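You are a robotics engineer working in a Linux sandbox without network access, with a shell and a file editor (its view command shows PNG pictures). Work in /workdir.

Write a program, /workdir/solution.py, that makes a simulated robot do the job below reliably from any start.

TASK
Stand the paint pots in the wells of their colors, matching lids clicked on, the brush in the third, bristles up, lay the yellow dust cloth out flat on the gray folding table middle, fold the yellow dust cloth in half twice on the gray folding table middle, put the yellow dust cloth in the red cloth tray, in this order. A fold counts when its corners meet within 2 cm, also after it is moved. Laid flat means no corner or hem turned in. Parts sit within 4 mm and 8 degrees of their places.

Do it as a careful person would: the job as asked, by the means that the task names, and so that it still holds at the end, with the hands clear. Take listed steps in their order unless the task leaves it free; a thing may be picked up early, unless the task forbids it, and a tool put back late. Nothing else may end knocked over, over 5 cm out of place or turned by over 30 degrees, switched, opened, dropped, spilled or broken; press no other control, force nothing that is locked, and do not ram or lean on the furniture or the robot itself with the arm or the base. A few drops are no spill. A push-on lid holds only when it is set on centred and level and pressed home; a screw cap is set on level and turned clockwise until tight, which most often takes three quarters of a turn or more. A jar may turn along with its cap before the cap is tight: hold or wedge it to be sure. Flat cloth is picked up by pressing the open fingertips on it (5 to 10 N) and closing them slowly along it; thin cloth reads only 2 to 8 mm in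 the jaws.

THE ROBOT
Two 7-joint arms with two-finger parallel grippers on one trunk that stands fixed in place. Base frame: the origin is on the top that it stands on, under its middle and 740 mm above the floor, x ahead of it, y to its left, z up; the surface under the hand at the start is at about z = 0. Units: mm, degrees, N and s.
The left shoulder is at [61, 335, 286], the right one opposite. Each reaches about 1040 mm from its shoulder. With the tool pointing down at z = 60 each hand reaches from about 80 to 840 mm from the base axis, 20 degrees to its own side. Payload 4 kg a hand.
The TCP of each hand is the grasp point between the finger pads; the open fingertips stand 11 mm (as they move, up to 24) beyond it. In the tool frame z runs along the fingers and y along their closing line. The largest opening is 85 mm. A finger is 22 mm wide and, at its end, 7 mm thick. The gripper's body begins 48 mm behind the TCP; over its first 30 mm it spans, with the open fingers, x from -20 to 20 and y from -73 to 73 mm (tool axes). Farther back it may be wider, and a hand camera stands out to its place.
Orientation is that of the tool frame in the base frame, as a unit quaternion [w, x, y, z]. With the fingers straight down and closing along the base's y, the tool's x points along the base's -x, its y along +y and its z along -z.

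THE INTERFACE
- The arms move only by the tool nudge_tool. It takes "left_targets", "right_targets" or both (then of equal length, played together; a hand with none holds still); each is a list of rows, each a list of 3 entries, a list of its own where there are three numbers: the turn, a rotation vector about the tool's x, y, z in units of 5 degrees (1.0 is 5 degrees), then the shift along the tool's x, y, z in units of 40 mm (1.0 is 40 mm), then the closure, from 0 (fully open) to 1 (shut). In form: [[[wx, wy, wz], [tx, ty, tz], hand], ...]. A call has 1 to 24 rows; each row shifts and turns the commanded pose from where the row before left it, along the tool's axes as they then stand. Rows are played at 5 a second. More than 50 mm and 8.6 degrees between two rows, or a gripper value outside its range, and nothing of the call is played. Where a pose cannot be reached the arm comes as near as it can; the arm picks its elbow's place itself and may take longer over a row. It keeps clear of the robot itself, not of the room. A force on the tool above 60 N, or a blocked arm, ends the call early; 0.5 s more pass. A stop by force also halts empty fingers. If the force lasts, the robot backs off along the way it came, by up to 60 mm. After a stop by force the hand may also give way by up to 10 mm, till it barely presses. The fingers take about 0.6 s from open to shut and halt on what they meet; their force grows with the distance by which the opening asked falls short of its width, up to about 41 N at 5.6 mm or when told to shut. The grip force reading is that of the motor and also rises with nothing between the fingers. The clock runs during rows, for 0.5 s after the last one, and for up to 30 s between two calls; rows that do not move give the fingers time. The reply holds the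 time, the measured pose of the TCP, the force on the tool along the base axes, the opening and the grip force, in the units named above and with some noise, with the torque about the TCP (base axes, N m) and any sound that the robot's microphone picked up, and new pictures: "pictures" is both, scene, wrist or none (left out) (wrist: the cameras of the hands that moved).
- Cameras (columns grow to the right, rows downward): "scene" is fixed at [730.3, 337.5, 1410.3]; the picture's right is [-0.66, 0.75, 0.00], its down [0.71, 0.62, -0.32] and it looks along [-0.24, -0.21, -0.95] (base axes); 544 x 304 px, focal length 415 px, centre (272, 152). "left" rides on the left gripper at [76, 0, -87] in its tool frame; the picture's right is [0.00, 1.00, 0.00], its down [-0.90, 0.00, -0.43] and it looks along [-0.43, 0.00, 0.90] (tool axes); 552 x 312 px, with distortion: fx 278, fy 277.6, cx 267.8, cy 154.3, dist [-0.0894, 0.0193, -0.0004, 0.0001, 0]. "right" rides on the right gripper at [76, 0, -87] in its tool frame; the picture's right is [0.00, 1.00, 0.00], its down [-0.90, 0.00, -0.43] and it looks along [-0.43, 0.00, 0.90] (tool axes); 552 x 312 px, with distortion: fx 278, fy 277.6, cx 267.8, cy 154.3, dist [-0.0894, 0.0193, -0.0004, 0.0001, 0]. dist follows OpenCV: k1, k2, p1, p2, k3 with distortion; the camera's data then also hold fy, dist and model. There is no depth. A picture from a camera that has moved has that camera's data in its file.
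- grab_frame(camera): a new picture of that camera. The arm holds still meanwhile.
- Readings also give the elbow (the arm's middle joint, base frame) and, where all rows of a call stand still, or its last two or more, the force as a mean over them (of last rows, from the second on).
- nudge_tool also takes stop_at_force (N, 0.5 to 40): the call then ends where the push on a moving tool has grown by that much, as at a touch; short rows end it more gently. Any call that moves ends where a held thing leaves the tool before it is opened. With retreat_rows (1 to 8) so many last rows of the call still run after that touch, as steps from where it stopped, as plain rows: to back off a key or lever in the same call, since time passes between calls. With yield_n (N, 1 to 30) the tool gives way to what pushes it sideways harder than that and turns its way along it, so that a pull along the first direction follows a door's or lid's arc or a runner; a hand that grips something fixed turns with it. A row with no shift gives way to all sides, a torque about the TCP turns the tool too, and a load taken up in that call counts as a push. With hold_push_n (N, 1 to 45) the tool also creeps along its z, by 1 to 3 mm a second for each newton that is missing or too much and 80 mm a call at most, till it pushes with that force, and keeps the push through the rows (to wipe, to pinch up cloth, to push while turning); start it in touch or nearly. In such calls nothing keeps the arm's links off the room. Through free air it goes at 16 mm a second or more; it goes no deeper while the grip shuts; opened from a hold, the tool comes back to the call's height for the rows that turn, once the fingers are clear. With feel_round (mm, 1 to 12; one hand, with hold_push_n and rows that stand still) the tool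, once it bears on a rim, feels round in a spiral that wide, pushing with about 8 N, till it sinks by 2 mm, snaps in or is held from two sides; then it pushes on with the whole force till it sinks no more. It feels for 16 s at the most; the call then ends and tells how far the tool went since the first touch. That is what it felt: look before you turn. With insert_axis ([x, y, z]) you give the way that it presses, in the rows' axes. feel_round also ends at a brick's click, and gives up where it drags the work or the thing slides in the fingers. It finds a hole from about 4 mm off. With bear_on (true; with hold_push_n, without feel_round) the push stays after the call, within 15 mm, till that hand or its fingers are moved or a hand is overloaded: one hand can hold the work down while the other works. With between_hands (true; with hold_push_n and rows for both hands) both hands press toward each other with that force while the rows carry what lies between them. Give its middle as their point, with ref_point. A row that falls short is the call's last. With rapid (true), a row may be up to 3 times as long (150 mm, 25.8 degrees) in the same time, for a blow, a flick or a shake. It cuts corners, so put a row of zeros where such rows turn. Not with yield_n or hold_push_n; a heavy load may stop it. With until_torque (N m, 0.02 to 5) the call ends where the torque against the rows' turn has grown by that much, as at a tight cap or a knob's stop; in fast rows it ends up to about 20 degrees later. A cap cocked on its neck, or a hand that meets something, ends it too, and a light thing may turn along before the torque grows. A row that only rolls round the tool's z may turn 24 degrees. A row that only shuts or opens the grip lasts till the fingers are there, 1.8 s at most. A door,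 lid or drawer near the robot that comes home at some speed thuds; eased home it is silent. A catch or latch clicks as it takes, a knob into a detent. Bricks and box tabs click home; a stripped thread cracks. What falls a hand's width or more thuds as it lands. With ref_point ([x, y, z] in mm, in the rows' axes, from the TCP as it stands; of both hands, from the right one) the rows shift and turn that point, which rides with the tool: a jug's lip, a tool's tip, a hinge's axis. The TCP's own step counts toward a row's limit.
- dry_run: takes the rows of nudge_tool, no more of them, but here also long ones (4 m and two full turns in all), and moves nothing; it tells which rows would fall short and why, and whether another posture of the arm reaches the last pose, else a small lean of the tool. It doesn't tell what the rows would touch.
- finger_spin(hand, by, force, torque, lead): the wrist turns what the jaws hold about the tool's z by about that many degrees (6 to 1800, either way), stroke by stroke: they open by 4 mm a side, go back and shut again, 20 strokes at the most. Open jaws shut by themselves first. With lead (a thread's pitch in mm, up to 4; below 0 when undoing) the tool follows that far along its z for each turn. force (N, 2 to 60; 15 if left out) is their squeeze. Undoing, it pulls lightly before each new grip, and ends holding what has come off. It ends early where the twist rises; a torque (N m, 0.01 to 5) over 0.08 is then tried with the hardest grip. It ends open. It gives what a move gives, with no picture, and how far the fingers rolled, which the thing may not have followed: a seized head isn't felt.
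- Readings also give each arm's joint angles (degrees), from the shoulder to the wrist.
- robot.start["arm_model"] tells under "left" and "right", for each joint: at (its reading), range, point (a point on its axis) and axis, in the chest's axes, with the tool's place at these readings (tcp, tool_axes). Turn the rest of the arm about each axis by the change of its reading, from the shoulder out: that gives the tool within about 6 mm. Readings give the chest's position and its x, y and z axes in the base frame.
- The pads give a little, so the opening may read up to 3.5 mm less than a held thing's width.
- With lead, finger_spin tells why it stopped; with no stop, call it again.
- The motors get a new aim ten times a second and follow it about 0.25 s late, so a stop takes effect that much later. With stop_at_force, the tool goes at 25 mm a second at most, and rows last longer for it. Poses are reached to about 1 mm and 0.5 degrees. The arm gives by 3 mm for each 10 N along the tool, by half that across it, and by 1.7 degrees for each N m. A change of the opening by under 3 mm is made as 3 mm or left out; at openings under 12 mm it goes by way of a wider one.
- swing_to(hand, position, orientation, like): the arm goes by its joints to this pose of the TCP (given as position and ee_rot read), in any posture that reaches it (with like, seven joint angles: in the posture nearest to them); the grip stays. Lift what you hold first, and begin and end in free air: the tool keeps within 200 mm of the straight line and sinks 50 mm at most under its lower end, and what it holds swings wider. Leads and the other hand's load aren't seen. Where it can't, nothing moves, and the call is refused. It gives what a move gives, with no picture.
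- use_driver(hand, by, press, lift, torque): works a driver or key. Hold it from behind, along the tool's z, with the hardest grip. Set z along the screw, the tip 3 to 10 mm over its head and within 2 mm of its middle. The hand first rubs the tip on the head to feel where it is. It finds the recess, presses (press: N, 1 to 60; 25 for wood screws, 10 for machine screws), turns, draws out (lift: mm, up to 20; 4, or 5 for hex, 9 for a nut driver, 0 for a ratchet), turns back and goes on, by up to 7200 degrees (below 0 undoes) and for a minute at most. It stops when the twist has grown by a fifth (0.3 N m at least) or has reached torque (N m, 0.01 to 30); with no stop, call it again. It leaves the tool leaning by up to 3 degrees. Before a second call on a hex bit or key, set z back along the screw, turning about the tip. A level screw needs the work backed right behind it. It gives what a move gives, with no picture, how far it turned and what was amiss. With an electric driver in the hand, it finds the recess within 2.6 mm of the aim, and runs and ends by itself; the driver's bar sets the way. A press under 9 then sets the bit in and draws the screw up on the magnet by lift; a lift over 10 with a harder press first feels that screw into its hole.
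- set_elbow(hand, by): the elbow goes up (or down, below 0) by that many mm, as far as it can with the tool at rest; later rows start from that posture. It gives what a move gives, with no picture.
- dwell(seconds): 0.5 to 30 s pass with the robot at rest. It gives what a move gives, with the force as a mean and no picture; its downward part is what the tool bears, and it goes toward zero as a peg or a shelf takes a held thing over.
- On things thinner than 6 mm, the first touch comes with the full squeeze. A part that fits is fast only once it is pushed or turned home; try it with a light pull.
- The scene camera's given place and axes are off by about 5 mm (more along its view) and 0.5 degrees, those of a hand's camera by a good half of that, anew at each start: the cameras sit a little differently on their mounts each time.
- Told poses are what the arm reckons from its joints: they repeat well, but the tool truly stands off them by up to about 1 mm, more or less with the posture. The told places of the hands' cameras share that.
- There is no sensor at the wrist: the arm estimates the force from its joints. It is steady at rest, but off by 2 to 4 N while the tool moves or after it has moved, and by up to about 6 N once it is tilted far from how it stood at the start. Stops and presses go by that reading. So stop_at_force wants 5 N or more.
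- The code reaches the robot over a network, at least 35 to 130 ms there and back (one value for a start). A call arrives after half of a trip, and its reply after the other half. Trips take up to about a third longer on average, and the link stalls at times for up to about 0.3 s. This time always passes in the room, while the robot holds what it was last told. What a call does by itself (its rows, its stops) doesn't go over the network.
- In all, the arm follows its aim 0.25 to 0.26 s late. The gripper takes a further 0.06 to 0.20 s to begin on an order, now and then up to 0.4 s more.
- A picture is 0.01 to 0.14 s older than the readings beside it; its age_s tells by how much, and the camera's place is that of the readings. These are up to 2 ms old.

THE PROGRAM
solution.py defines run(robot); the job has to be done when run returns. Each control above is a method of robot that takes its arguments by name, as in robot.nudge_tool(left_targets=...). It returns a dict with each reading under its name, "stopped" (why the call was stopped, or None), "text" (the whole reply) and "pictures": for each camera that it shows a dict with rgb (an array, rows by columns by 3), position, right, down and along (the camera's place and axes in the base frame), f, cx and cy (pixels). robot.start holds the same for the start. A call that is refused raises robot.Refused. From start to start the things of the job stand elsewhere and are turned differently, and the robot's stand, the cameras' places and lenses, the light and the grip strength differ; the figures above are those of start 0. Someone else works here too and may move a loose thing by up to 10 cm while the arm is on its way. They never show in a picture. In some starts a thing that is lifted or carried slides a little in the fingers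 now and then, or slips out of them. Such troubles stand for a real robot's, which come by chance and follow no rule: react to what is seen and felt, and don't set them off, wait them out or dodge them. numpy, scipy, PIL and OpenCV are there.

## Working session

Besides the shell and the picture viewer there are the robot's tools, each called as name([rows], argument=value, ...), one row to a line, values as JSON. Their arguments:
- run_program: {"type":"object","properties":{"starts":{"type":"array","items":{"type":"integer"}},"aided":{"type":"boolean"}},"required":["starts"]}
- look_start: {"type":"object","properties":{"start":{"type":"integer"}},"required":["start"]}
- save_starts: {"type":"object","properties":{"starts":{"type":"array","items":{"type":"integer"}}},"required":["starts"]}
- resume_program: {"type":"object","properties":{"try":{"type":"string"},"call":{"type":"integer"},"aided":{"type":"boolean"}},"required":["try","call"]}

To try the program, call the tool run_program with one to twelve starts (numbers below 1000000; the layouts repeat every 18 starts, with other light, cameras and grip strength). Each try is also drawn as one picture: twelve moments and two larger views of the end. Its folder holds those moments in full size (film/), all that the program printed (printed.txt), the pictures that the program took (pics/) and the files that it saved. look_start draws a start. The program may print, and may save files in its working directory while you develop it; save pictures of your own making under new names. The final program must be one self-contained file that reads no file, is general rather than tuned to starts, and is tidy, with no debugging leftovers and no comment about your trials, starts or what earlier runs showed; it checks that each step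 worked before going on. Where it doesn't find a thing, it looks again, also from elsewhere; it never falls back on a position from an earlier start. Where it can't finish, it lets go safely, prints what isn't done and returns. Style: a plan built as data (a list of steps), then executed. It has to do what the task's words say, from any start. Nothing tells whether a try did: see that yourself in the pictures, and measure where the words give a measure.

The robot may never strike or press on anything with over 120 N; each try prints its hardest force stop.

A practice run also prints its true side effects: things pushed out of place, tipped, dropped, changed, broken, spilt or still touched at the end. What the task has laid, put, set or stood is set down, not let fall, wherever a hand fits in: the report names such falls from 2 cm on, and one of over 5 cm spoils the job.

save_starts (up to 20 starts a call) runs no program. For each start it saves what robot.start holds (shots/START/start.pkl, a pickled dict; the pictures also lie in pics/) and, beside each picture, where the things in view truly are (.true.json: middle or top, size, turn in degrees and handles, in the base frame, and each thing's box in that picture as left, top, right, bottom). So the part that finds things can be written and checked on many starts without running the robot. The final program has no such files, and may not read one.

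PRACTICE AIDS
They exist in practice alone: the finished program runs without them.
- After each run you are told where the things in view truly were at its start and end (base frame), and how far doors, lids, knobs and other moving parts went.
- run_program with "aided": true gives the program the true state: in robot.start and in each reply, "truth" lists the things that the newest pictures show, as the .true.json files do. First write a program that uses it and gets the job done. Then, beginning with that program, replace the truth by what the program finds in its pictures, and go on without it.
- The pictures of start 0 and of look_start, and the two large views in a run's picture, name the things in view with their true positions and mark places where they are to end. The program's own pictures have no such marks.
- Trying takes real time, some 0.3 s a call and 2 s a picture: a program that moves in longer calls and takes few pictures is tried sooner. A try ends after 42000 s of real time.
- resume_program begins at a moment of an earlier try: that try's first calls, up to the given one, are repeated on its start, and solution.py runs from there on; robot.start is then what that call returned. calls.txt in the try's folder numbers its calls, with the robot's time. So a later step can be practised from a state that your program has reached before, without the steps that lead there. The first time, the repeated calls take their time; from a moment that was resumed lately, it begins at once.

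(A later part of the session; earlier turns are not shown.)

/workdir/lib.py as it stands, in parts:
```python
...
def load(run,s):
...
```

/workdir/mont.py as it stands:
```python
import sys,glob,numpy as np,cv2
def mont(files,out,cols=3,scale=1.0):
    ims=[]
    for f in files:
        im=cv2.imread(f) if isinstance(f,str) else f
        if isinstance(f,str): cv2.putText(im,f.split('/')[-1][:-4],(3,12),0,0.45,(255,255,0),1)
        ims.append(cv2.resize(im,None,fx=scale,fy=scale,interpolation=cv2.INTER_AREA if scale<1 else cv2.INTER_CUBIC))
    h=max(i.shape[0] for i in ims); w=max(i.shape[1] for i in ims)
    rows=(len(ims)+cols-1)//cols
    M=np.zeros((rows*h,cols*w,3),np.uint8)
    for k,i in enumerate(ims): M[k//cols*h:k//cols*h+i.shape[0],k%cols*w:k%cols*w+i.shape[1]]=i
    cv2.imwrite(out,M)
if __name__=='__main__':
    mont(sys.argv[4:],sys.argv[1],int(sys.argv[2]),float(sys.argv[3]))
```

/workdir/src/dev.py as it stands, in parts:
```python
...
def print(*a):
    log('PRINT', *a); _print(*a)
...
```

```bash
cd /workdir; cat src/x9.py; cat ev.sh t_seq.py t_shots.py
```

```text
LIST = [12, 28, 48, 46, 84, 64, 120, 138, 156, 174, 192, 210]
def jaw_rows(path, widths, anchors=None, share=0.7):
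    starts = path.ends(); w0 = starts[0][6]; prev = w0
    for w in widths:
        rows = []
        for i, p in enumerate(starts):
            q = moved(p, (0, 0) if anchors is None else anchors[i] * (w0 - w) / 2, opening=w)
            q[:3] -= axes_of(p)[:, 2] * (share * (tip_reach(prev) - tip_reach(w0)) + 0.02 * len(path.rows[path.hands[0]]) * np.sign(w0 - w) * 0)
            rows.append(q)
        path.to(*rows); prev = w
    return path
def steps(a, b, size=4.0):
    n = max(1, int(abs(b - a) / size)); return list(np.linspace(a, b, n + 1)[1:])
def shut(b, hands, force, to=0.0, size=4.0):
    w0 = hands[0].aim[6]
    b.play(jaw_rows(Path(*hands), steps(w0, max(to, 10), size) + ([0.0] if to == 0 else [])), hold_push_n=force)
def unpinch(b, hands, width, force, anchors=None):
    path = jaw_rows(Path(*hands), [12.0] + steps(12, width, 6), anchors, 1.0)
    b.play(path, **(dict(hold_push_n=force) if force else {}))
def T_cloth(b, cams, tag):
    c = None
    for cam in cams:
        b.robot.tag = tag; r = b.robot.grab_frame(camera=cam); c = SHOTS[-1]['truth'].get('yellow dust cloth') or c
    if not c:
        b.robot.tag = tag; b.robot.grab_frame(camera='scene'); c = SHOTS[-1]['truth'].get('yellow dust cloth')
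    return np.array(c['own_corners']), c
def dd(C, *pairs): return ' '.join(f'{i}{j}:{np.linalg.norm(C[i] - C[j]):.0f}' for i, j in pairs)
def ideal(C):
    """the flat rectangle, from corners 0 and 1 (never pinched) and the others"""
    u = unit(C[3, :2] + C[2, :2] - C[0, :2] - C[1, :2]); v = unit(C[1, :2] - C[0, :2]); n = across(v) * np.sign(across(v) @ u)
    return np.array([C[0, :2], C[1, :2], C[1, :2] + n * 331, C[0, :2] + n * 331])
def experiment(robot):
    V = LIST.index(START) if START in LIST else 0
    b = Body(robot); sc = Scene(b); sc.survey(); W = ClothWork(sc); H = W.handler; sc.heap = []; W.near = sc.middle + (40, -30)
    w, centre = ((36, 22), (40, 26), (44, 31), (30, 21))[V % 4]; press = (4, 9, 0)[V // 4]
    log('RES variant', V, 'corner', w, centre, 'press', press)
    def see(h, tag):
        robot.tag = tag; s = W.see(h); c = SHOTS[-1]['truth']['yellow dust cloth']; return np.array(c['own_corners']), c, s
    def hold2(Q, op):
        Q = np.roll(Q, -int(apart(Q[1], Q[2]) > apart(Q[0], Q[1])), 0); a, e = Q[:2].mean(0), Q[2:].mean(0); line = unit(e - a)
        return Hold([Grip(xy, bearing(line) + 90, op, height=3.0, upright=6) for xy in (a + line * 14, e - line * 14)], apart(a, e) - 30, 137 - op / 2, op / 2 - 8, 165, lean=-40)
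    def hold1(Q):
        h = W.fold_hold(Q); h.straight = 0; h.bias = (-2.0, (-2.0, 0.0, 2.0)[V % 3]); h.after = lambda half: H.ease(hold2(half, 85).grips) + 12 * math.sin(math.radians(2 * bearing(half[0] - half[3]))) ** 2
        for g in h.grips: g.opening = (40, 54)[V % 2]
        h.drop = 165 - h.grips[0].opening / 2; h.lead = h.grips[0].opening / 2 - 8
        return h
    C, c, s = see(400, 'heap')
    grips = []
    for k in (3, 2):
        near = min(s.corners(), key=lambda c: apart(c.xy, C[k])); inward = near.inward if apart(near.xy, C[k]) < 10 else bearing(s.centre - C[k, :2])
        log('RES corner', k, 'seen-true along', round((near.xy - C[k, :2]) @ heading(inward), 1), 'across', round((near.xy - C[k, :2]) @ heading(inward + 90), 1))
        grips.append(Grip(C[k, :2] + heading(inward) * centre, inward, w, 0))
    lead = centre * 0.707
    hold = Hold(grips, 273 - 2 * lead - 2, 331 - lead - w / 4, lead, 273, bearing(s.centre - C[2:, :2].mean(0)), after=lambda Q: H.ease(hold1(Q).grips) + 3 * math.sin(math.radians(2 * bearing(Q[0] - Q[3]))) ** 2)
    _, taken, flights, shape = H.plan(hold); hands = list(taken)
    for attempt in range(2):
        H.touch_down({h: flights[h][0] for h in hands}, 8); shut(b, hands, 8); b.play_out(Path(*hands).up(25, speed=80))
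        C1, c = T_cloth(b, [h.side for h in hands], 'corner lifted'); log('RES cornergrip', [h.opening for h in hands], 'z', C1[[3, 2], 2])
        if min(h.opening for h in hands) > 0.8: break
        b.play(Path(*hands).up(-22, speed=80)); unpinch(b, hands, w, 4); b.play(Path(*hands).up(40)); C1, c = T_cloth(b, [h.side for h in hands], 'again')
        for h, k in zip(hands, (3, 2)): flights[h][0, :2] += C1[k, :2] - C[k, :2] + heading(taken[h][0].heading) * 3
    keys = np.array([flights[h][1:] for h in hands]); slack = keys.copy(); line = keys[0, :, :2] - keys[1, :, :2]; line /= np.linalg.norm(line, axis=1, keepdims=True)
    slack[0, 1:5, :2] -= line[1:5] * 22; slack[1, 1:5, :2] += line[1:5] * 22
    b.play_out(Path(*hands).through(slack[:, :1], 150).through(slack[:, 1:5], 200))
    gap = lambda: apart(tip_of(hands[0].pose), tip_of(hands[1].pose)); g0 = gap(); sp = (8, 12, 18)[V % 3]
    st = b.play(Path(*hands).to(moved(hands[0].aim, line[4] * 38), moved(hands[1].aim, -line[4] * 38), speed=sp), stop_at_force=6)
    log('RES stretch speed', sp, 'from', round(g0), 'to', round(gap()), 'planned', round(hold.span), [h.force.round(1).tolist() for h in hands], [h.opening for h in hands], (st or '')[:60])
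    b.play_out(Path(*hands).through(keys[:, 4:6], 100).wait(1))
    course = unit(shape[0] - shape[3])
    b.play_out(Path(*hands).through(keys[:, 6:8], 150).through(keys[:, 8:], 90).to(*[moved(k[-1], course * 12, -13 + abs(k[-1, 4:6]).max() * 0.17) for k in keys], speed=50))
    if press: b.play(Path(*hands).wait(3), hold_push_n=press)
    anchors = [axes_of(h.aim)[:2, 1] * -np.sign(axes_of(h.aim)[:2, 1] @ course) for h in hands]
    unpinch(b, hands, w + 2, press, anchors)
    C1, c = T_cloth(b, [h.side for h in hands], 'unpinched')
    b.play_out(Path(*hands).up(26, speed=90)); C2, c2 = T_cloth(b, [h.side for h in hands], 'unpinched up')
    b.play_out(Path(*hands).grip(0, 2).up(-23, speed=70)); b.play(Path(*hands).wait(7), hold_push_n=15); b.play_out(Path(*hands).up(30, speed=90))
    C3, c3 = T_cloth(b, [h.side for h in hands], 'patted'); b.play_out(Path(*hands).up(70))
    for tag, X, k in (('unpinched', C1, c), ('up', C2, c2), ('patted', C3, c3)): log('RES', tag, dd(X, (0, 3), (1, 2), (2, 3), (0, 1)), 'z', X[:, 2], 'top', k['top_z'], k['lies_open'])
    W.near = shape.mean(0); C, c, s = see(480, 'flat'); log('RES flaws', *s.flaws(CLOTH))
    F = ideal(C); plan = H.plan(hold1(F))
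    if not plan: return log('RES no plan for fold 1')
    _, taken, flights, shape = plan; hands = list(taken); keys = np.array([flights[h][1:] for h in hands])
    H.touch_down({h: flights[h][0] for h in hands}, 8); shut(b, hands, 8); b.play_out(Path(*hands).up(25, speed=80)); log('RES grip1', [h.opening for h in hands])
    b.play_out(Path(*hands).through(keys[:, :1], 130).through(keys[:, 1:6], 190).wait(4)); b.play_out(Path(*hands).through(keys[:, 6:8], 150).through(keys[:, 8:], 90)); H.let_go(hands)
    W.near = shape.mean(0); C, c, s = see(380, 'half'); course = unit(shape[0] - shape[3]); frame = np.c_[course, across(course)]
    mid = np.mean([g.xy for g, _ in taken.values()], 0); turn = wrap(bearing(course) - bearing(across(taken[hands[0]][0].xy - mid)), 180); before = spun(course, -turn)
    low = (3, 2) if (F[3] - F[0]) @ before > 0 else (0, 1); top = (3 - low[0], 3 - low[1])
    log('RES fold1 skew', (-2, 0, 2)[V % 3], 'course', round(bearing(course)), 'low', low, 'low-top (ahead,left)', [((C[i, :2] - C[j, :2]) @ frame).round().tolist() for i, j in zip(low, top)], 'z', C[:, 2], 'top', c['top_z'])
    kinds = 'abcdefgh'; order = [kinds[(V + 3 * k + V // 8) % 8] for k in range(3)] + ['bcad'[V % 4]]
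    for n, kind in enumerate(order):
        op = dict(a=54, b=85, c=85, d=54, e=85, f=70, g=40, h=24)[kind]
        K = [(C[0, :2] + C[3, :2]) / 2, (C[1, :2] + C[2, :2]) / 2]; wd = unit(across(K[1] - K[0])); wd *= np.sign(course @ wd)
        S = np.array([K[0], K[1], K[1] + wd * 165, K[0] + wd * 165]); hold = hold2(S, op); plan = H.plan(hold)
        if not plan: return log('RES no plan for fold 2')
        _, taken, flights, shape2 = plan; hands = list(taken); keys = np.array([flights[h][1:] for h in hands]); cams = [h.side for h in hands]
        lows = {h: flights[h][0] for h in hands}; t0 = b.reply['clock']
        if n == 0: b.travel({h: moved(p, dz=SAFE_HEIGHT) for h, p in lows.items()})
        else: b.play_out(Path(*hands).to(*[moved(p, dz=45) for p in lows.values()]))
        b.play_out(Path(*hands).to(*[moved(p, dz=14) for p in lows.values()]))
        def down(hs):
            b.play_out(Path(*hs).to(*[moved(lows[h], dz=1) for h in hs], rows=2)); b.play(Path(*hs).wait(3), hold_push_n=8)
        if kind in 'de':
            down(hands[1:]); shut(b, hands[1:], 8); b.play_out(Path(hands[1]).up(25, speed=80)); T_cloth(b, cams[:1], 'pre-ridge')
            down(hands[:1]); shut(b, hands[:1], 8); b.play_out(Path(hands[1]).up(-24, speed=80))
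        else:
            down(hands)
            if kind in 'cgh':
                shut(b, hands, 8, dict(c=50.0, g=0.0, h=0.0)[kind]); again = dict(c=72.0, g=34.0, h=32.0)[kind]; w1 = hands[0].aim[6]
                b.play_out(Path(*hands).up(7, speed=60).to(*[moved(h.aim, dz=7 + tip_reach(again) - tip_reach(w1), opening=again) for h in hands], rows=2))
                b.play_out(Path(*hands).up(-6, speed=40)); b.play(Path(*hands).wait(3), hold_push_n=8)
            shut(b, hands, 8)
        o1 = [h.opening for h in hands]; C1, c1 = T_cloth(b, cams, f'shut {kind}')
        b.play_out(Path(*hands).up(30, speed=70)); o2 = [h.opening for h in hands]; C2, c2 = T_cloth(b, cams[:1], f'lifted {kind}')
        e = unit(K[1] - K[0]); mv = lambda X: ((X[:, :2] - C[:, :2]) @ e).round().astype(int)[[*top, *low]].tolist()
        log('RES try', n, kind, 'shut', o1, 'top', c1['top_z'], 'moved(top,low)', mv(C1), '| lifted', o2, mv(C2), 't', round(b.reply['clock'] - t0))
        if n < 3:
            b.play_out(Path(*hands).up(-29, speed=60)); b.play(Path(*hands).wait(2), hold_push_n=6)
            unpinch(b, hands, min(85, op + dict(c=0, g=30, h=30).get(kind, 2)), 6); b.play_out(Path(*hands).up(40, speed=100))
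            C, c = T_cloth(b, cams[:1], 'undone'); log('RES undone', dd(C, (0, 1), (2, 3), (0, 3), (1, 2)), 'top', c['top_z'])
    b.play_out(Path(*hands).through(keys[:, :1], 130).through(keys[:, 1:6], 190).wait(4)); C1, c = T_cloth(b, cams, 'hang2'); o = [h.opening for h in hands]
    b.play_out(Path(*hands).through(keys[:, 6:8], 130).through(keys[:, 8:], 80)); course = unit(shape2[0] - shape2[3])
    b.play_out(Path(*hands).grip(36, 2).wait(1).to(*[moved(h.aim, course * 40, 30, 36) for h in hands], speed=80).up(80))
    W.near = shape2.mean(0); C, c, s = see(280, 'quarter'); D = (C[:, :2] - C[:, :2].mean(0)) @ np.c_[course, across(course)]
    log('RES fold2', order[-1], o, 'spread', round(max(np.linalg.norm(p - q) for p in C for q in C)), 'ahead', D[:, 0].round(), 'left', D[:, 1].round(), 'z', C[:, 2], 'top', c['top_z'], 'flaws', *s.flaws(QUARTER))
def run(robot):
    try: experiment(spied(robot))
    except Exception: log('RES CRASH', traceback.format_exc()); _print('CRASH')
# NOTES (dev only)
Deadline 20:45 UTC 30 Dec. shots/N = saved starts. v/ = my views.
#!/bin/bash
# ev.sh RUN [starts]: condensed events
run=$1; shift
for d in ${@:-$(ls -d runs/${run}_start* | grep -v '\.' | sed 's/.*start//' | sort -n)}; do echo "== $d (L$((d%18))) $(grep VARIANT runs/${run}_start$d/log.txt | cut -c9-)"; grep -E "^(${EVS:-EV}|PRINT|CRASH)" runs/${run}_start$d/log.txt | sed 's/^EV //' | cut -c1-${W:-190}; done
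import sys,re
from lib import *
run=sys.argv[1]; ims=[]
half=int(sys.argv[2]); res=float(sys.argv[3]); cols=int(sys.argv[4])
for a in sys.argv[5:]:
    s,_,ns=a.partition(':'); S=load(run,int(s)); L=open(f'runs/{run}_start{s}/log.txt').read().split('\n')
    evs=[(i,int(re.search(r'\| n(\d+)',l).group(1))) for i,l in enumerate(L) if l.startswith('EV') and ' see ' in l and '| n' in l]
    for k,(i,n) in enumerate(evs):
        if ns and n not in eval('['+ns+']'): continue
        sh=S[n]; c=sh['truth']['yellow dust cloth']; v=seen(sh); t=Sheet(v,np.array(c['centre'][:2])); t.view=v
        nxt=L[i:evs[k+1][0] if k+1<len(evs) else None]; pin=[l.split('pinch')[1].split('|')[0].strip() for l in nxt if l.startswith('EV') and ' pinch' in l]
        im,to=sheet_img(t,f'{s}:{n} {c["lies_open"]} {" ".join(pin)}',half,res,c['own_corners'])
        for j,l in enumerate(nxt):
            if 'touch_down<pinch' in l and 'hold_push' in l:
                for m in nxt[j+1:j+3]:
                    if m.startswith('     l ') or m.startswith('     r '):
                        p=np.array(m.split('|')[0].split()[1:],float); tp=tip_of(p); ax=axes_of(p)
                        for sg in (-1,1):
                            q=[tp+ax[:,1]*sg*(p[6]/2+d)+ax[:,0]*w for d,w in ((0,-11),(0,11),(7,11),(7,-11))]
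                            cv2.polylines(im,[np.array([to(x) for x in q])],True,(255,0,255),1)
        ims.append(im)
mont(ims,'v/a.png',cols)
"""t_shots.py RUN cols scale start:n,n ... -> raw shots with the true corners"""
import sys
from lib import *
run,cols,k=sys.argv[1],int(sys.argv[2]),float(sys.argv[3]); ims=[]
for a in sys.argv[4:]:
    s,ns=a.split(':'); S=load(run,s)
    for n in ns.split(','):
        for sh in ([S[int(n)]] if n.isdigit() else [x for x in S if x['tag'].startswith(n.replace('_',' '))]):
            im=cv2.resize(np.ascontiguousarray(sh['pic']['rgb'][...,::-1]),None,fx=k,fy=k,interpolation=cv2.INTER_CUBIC if k>1 else cv2.INTER_AREA); c=sh['truth'].get('yellow dust cloth')
            if c and sh['camera']!='scene':
                v=View(sh['pic'],85,sh['mount'] if sh['camera']=='left' else np.zeros(6),np.ones(3))
                for i,p in enumerate(v.pixels(np.array(c['own_corners']))):
                    if np.isfinite(p).all() and abs(p).max()<2000: dots(im,p,(255,0,0),k,2); cv2.putText(im,str(i),tuple((p*k+4).astype(int).tolist()),0,.4,(255,0,0))
            cv2.putText(im,f"{s}:{sh['n']} {sh['camera'][0]} {sh['tag'][:22]} {sh['opening'].get(sh['camera'],'')}",(3,12),0,.45,(0,0,255),1); ims.append(im)
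mont(ims,'v/a.png',cols)
```

```bash
cd /workdir; for d in runs/016_start*/; do echo "== $d"; grep -E "^RES (fold1|try|fold2|undone)" $d/log.txt | cut -c5-200; done 2>/dev/null | head -90
```

```text
== runs/016_start12/
fold1 skew -2 course 90 low (0, 1) low-top (ahead,left) [[-6.0, 19.0], [-70.0, -1.0]] z [ 1.  1.  9. 21.] top 48.0
try 0 a shut [45.6, 45.9] top 54.0 moved(top,low) [0, 0, 2, 0] | lifted [0.0, 0.0] [-1, 2, 2, 2] t 14
undone 01:147 23:208 03:33 12:95 top 45.0
try 1 d shut [2.7, 0.0] top 47.0 moved(top,low) [2, -21, 1, -1] | lifted [2.4, 0.0] [2, -25, 1, -1] t 23
undone 01:153 23:202 03:33 12:104 top 42.0
try 2 g shut [1.9, 0.0] top 42.0 moved(top,low) [1, -16, -4, -1] | lifted [1.9, 0.0] [0, -9, -4, -2] t 27
undone 01:155 23:211 03:38 12:123 top 44.0
try 3 b shut [63.7, 64.8] top 44.0 moved(top,low) [0, -3, -1, -2] | lifted [5.7, 0.0] [4, -1, -1, 0] t 10
fold2 b [0.8, 0.0] spread 158 ahead [-78.  80.  27. -29.] left [ 39.  27. -52. -14.] z [ 1.  6.  1. 28.] top 61.0 flaws [-15.2 -36.  -27.9  29.1] 38.679404572729815
== runs/016_start120/
fold1 skew -2 course -90 low (3, 2) low-top (ahead,left) [[6.0, 2.0], [5.0, 5.0]] z [16.  3.  1. 14.] top 16.0
try 0 g shut [6.8, 3.3] top 25.0 moved(top,low) [24, -18, 10, -2] | lifted [2.9, 3.3] [34, -24, 14, -2] t 20
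undone 01:253 23:276 03:27 12:6 top 18.0
try 1 b shut [14.3, 8.4] top 36.0 moved(top,low) [35, -34, 35, -36] | lifted [13.6, 4.4] [44, -30, 44, -35] t 20
undone 01:248 23:266 03:27 12:2 top 25.0
try 2 e shut [13.6, 3.5] top 52.0 moved(top,low) [52, -51, 50, -46] | lifted [12.8, 3.5] [44, -49, 47, -47] t 20
undone 01:227 23:244 03:24 12:3 top 37.0
try 3 a shut [10.3, 3.3] top 41.0 moved(top,low) [20, -20, 20, -20] | lifted [4.0, 3.3] [34, -23, 35, -24] t 12
fold2 a [4.0, 3.3] spread 59 ahead [ 33. -22. -25.  13.] left [ 19.   5.   6. -30.] z [1. 3. 1. 1.] top 21.0 flaws [5.5 7.6 5.8 9.8] 3.8976797147076017
== runs/016_start138/
fold1 skew 0 course 90 low (0, 1) low-top (ahead,left) [[18.0, 59.0], [-66.0, 11.0]] z [ 1.  1. 17.  3.] top 46.0
try 0 h shut [17.6, 19.2] top 39.0 moved(top,low) [2, -8, 5, 5] | lifted [0.0, 0.0] [2, -7, 5, 5] t 26
undone 01:143 23:228 03:64 12:85 top 39.0
try 1 c shut [59.6, 60.0] top 41.0 moved(top,low) [-3, -11, 0, -1] | lifted [2.4, 0.0] [-1, -38, 0, 0] t 17
undone 01:144 23:236 03:72 12:106 top 40.0
try 2 f shut [49.2, 48.4] top 40.0 moved(top,low) [3, -1, 0, 1] | lifted [0.0, 0.0] [3, -1, 0, 1] t 11
undone 01:147 23:239 03:71 12:113 top 40.0
try 3 d shut [2.8, 0.0] top 42.0 moved(top,low) [6, -13, 0, 0] | lifted [2.8, 0.0] [7, -20, 0, 2] t 25
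fold2 d [2.8, 0.0] spread 166 ahead [-72.  50.  46. -25.] left [-26.  86. -21. -40.] z [ 1. 19.  1.  1.] top 57.0 flaws [  3.4  21.   34.9 -45. ] 24.431519406553022
== runs/016_start156/
fold1 skew 2 course 90 low (0, 1) low-top (ahead,left) [[19.0, -4.0], [-67.0, -10.0]] z [ 1.  3. 16. 37.] top 46.0
try 0 b shut [4.9, 0.0] top 57.0 moved(top,low) [19, -51, 42, -33] | lifted [4.9, 0.0] [17, -49, 43, -37] t 30
undone 01:113 23:188 03:28 12:80 top 54.0
try 1 e shut [2.4, 2.8] top 54.0 moved(top,low) [1, -10, -1, 12] | lifted [2.4, 2.8] [2, -3, -1, 11] t 28
undone 01:129 23:196 03:27 12:78 top 54.0
try 2 h shut [0.0, 0.0] top 50.0 moved(top,low) [-19, 5, -1, 1] | lifted [0.0, 0.0] [-21, 4, -1, 0] t 15
undone 01:130 23:223 03:35 12:80 top 51.0
try 3 b shut [66.8, 64.8] top 51.0 moved(top,low) [2, -10, 3, 0] | lifted [3.5, 0.0] [8, -34, 5, -11] t 13
fold2 b [3.5, 0.0] spread 103 ahead [ -9.  50.  11. -53.] left [-1.  9. -5. -3.] z [1. 1. 1. 3.] top 64.0 flaws [  1.   -8.3 -46.2  32.7] 20.277136864679637
== runs/016_start174/
== runs/016_start192/
fold1 skew 0 course -90 low (3, 2) low-top (ahead,left) [[5.0, -10.0], [10.0, -4.0]] z [16.  2.  1.  7.] top 18.0
try 0 d shut [4.0, 3.6] top 24.0 moved(top,low) [22, -34, 20, -24] | lifted [4.0, 3.6] [26, -43, 24, -31] t 23
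undone 01:264 23:266 03:12 12:14 top 17.0
try 1 g shut [2.8, 3.2] top 25.0 moved(top,low) [20, -12, 7, -3] | lifted [2.8, 3.2] [23, -17, 9, -8] t 25
undone 01:268 23:268 03:10 12:7 top 16.0
try 2 b shut [4.4, 3.6] top 36.0 moved(top,low) [37, -39, 34, -33] | lifted [3.6, 3.2] [41, -52, 39, -38] t 13
undone 01:259 23:256 03:11 12:7 top 18.0
try 3 a shut [6.0, 4.0] top 24.0 moved(top,low) [14, -13, 12, -13] | lifted [6.0, 4.0] [22, -19, 20, -20] t 15
fold2 a [6.0, 4.0] spread 17 ahead [ 4. -1. -4.  0.] left [ -3.   6.   6. -10.] z [1. 5. 2. 6.] top 18.0 flaws [19.6  9.8  7.  10.2] 17.855246324124742
== runs/016_start210/
fold1 skew 2 course 90 low (0, 1) low-top (ahead,left) [[21.0, 22.0], [-65.0, -6.0]] z [ 1.  1. 10. 29.] top 54.0
try 0 e shut [3.1, 0.0] top 59.0 moved(top,low) [25, -48, 37, 23] | lifted [3.1, 0.0] [29, -54, 36, 26] t 28
undone 01:147 23:186 03:41 12:82 top 50.0
try 1 h shut [18.0, 18.4] top 50.0 moved(top,low) [9, 0, 0, -1] | lifted [0.0, 3.1] [18, -1, 1, -1] t 22
undone 01:146 23:170 03:32 12:84 top 47.0
try 2 c shut [1.9, 3.6] top 49.0 moved(top,low) [-6, 4, 4, -7] | lifted [1.9, 3.1] [-3, 2, 4, -6] t 27
undone 01:150 23:184 03:40 12:118 top 43.0
try 3 d shut [2.4, 2.9] top 44.0 moved(top,low) [1, 1, 1, 0] | lifted [1.9, 2.9] [4, 1, 1, 1] t 29
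fold2 d [1.9, 2.9] spread 171 ahead [ 41. -42.  29. -28.] left [-79.  71.  79. -71.] z [ 1.  8.  1. 21.] top 52.0 flaws [ 71.8  35.6   4.3 -18.1] 37.292729291359365
== runs/016_start28/
== runs/016_start46/
fold1 skew -2 course 90 low (0, 1) low-top (ahead,left) [[96.0, 110.0], [-200.0, 22.0]] z [ 1.  1.  6. 25.] top 44.0
== runs/016_start48/
== runs/016_start64/
== runs/016_start84/
fold1 skew 0 course -90 low (3, 2) low-top (ahead,left) [[-92.0, 40.0], [63.0, 54.0]] z [1. 1. 1. 1.] top 45.0
try 0 e shut [46.3, 2.0] top 43.0 moved(top,low) [11, -4, -7, -22] | lifted [0.0, 2.0] [12, -4, -6, -26] t 35
undone 01:177 23:183 03:95 12:97 top 45.0
try 1 h shut [7.6, 10.4] top 45.0 moved(top,low) [0, 0, 0, 0] | lifted [0.0, 0.0] [0, 0, 0, 0] t 17
undone 01:177 23:182 03:95 12:96 top 44.0
try 2 c shut [60.1, 60.1] top 43.0 moved(top,low) [2, 1, 1, -2] | lifted [0.0, 0.0] [2, 1, 1, 0] t 15
undone 01:180 23:188 03:100 12:103 top 43.0
```

```bash
cd /workdir; ./ev.sh 017 45 | tail -32; python3 - <<'E'
from lib import *
S=load('017',45)
print(S[-1]['truth']['yellow dust cloth'])
E
```

```text
228 pinch [2.7 2.7] lr o40 | n44 open 0.86 top 42 z [1, 1, 1, 1] 03:292 12:281 01:273 23:268 02:398 13:390
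236 glide [2.7, 2.7] | n46 open 0.5 top 30 z [2, 1, 3, 3] 03:10 12:7
248 see share 1.04 sides [7, 3, 4, 0] worst 5 rough 1.1 | n47 open 0.52 top 14 z [1, 1, 3, 3] 03:11 12:7
248 plan Hold 3@130 3@198 span 136 cost 7 at [190, 80] course -90 
263 pinch [4.6 3. ] rl o54 | n49 open 0.41 top 49 z [2, 1, 3, 4] 03:5 12:5
270 glide [4.6, 3.0] | n51 open 0.24 top 39 z [1, 3, 5, 1] SPREAD 30
290 see share 1.11 sides [7, 4, 4, 11] worst 5 rough 1.5 | n52 open 0.27 top 32 z [1, 3, 5, 1] SPREAD 30
left the tool drag<g<slide_to_edge
311 drag  
315 see share 1.09 sides [2, 7, 5, 6] worst 5 rough 1.3 | n54 open 0.27 top 26 z [-1, 2, 4, 1] SPREAD 30
left the tool drag<g<slide_to_edge
326 drag  
331 see share 1.08 sides [1, 8, 6, 5] worst 5 rough 1.2 | n55 open 0.27 top 26 z [-6, 0, 3, 1] SPREAD 28
364 see share 1.10 sides [-19, 7, 7, 25] worst 12 rough 2.2 | n62 open 0.28 top 36 z [5, 8, 10, 7] 12:5 01:4 23:67 02:9
382 pat  | n63 open 0.27 top 36 z [5, 8, 9, 7] 12:5 01:5 23:67 02:9
389 see share 1.10 sides [-1, 13, -28, 40] worst 12 rough 1.8 | n64 open 0.27 top 36 z [5, 8, 9, 7] 12:5 01:5 23:67 02:9
PRINT put the cloth in the tray: the cloth does not lie folded in the tray
395 see share 0.28 sides [-164, -123, -191, -93] worst 14 rough 1.9 | n66 open 0.27 top 36 z [5, 8, 9, 7] 12:5 01:5 23:67 02:9
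395 plan Hold 3@152 0@133 span 246 none 
395 plan Hold 0@153 2@27 span 246 none 
395 plan Hold 3@152 0@153 span 246 cost 10 at [250, 50] course 75 
407 pinch [1.9 6.5] rl o40 | n68 open 0.24 top 51 z [5, 8, 9, 7] 12:15 01:5 02:19
407 plan Stretch  span 103 none 
407 plan Stretch  span 103 none 
407 plan Stretch  span 103 none 
407 stretch [1.9, 6.5] span 86  | n70 open 0.24 top 51 z [5, 8, 9, 7] 12:15 01:5 02:19
left the tool glide<g<spread
428 glide [0.0, 4.2] | n72 open 0.24 top 39 z [2, 6, 10, 2] SPREAD 39
446 see share 0.26 sides [-155, -125, -164, -136] worst 19 rough 1.7 | n76 open 0.27 top 29 z [3, 5, 7, 1] SPREAD 35
446 plan Hold 2@176 span 0 cost 1 at [240, 50] course 75 
464 pinch [1.9] r o40 | n77 open 0.25 top 45 z [2, 3, 11, 2] SPREAD 42
CAP
{'name': 'yellow dust cloth', 'centre': [146.0, 120.0, 11.0], 'corners': [[235.0, 164.0, 21.0], [159.0, 220.0, 22.0], [53.0, 84.0, 2.0], [169.0, 18.0, 9.0]], 'top_z': 45.0, 'own_corners': [[53.0, 84.0, 2.0], [50.0, 101.0, 3.0], [58.0, 106.0, 11.0], [60.0, 65.0, 2.0]], 'lies_open': 0.25}
```

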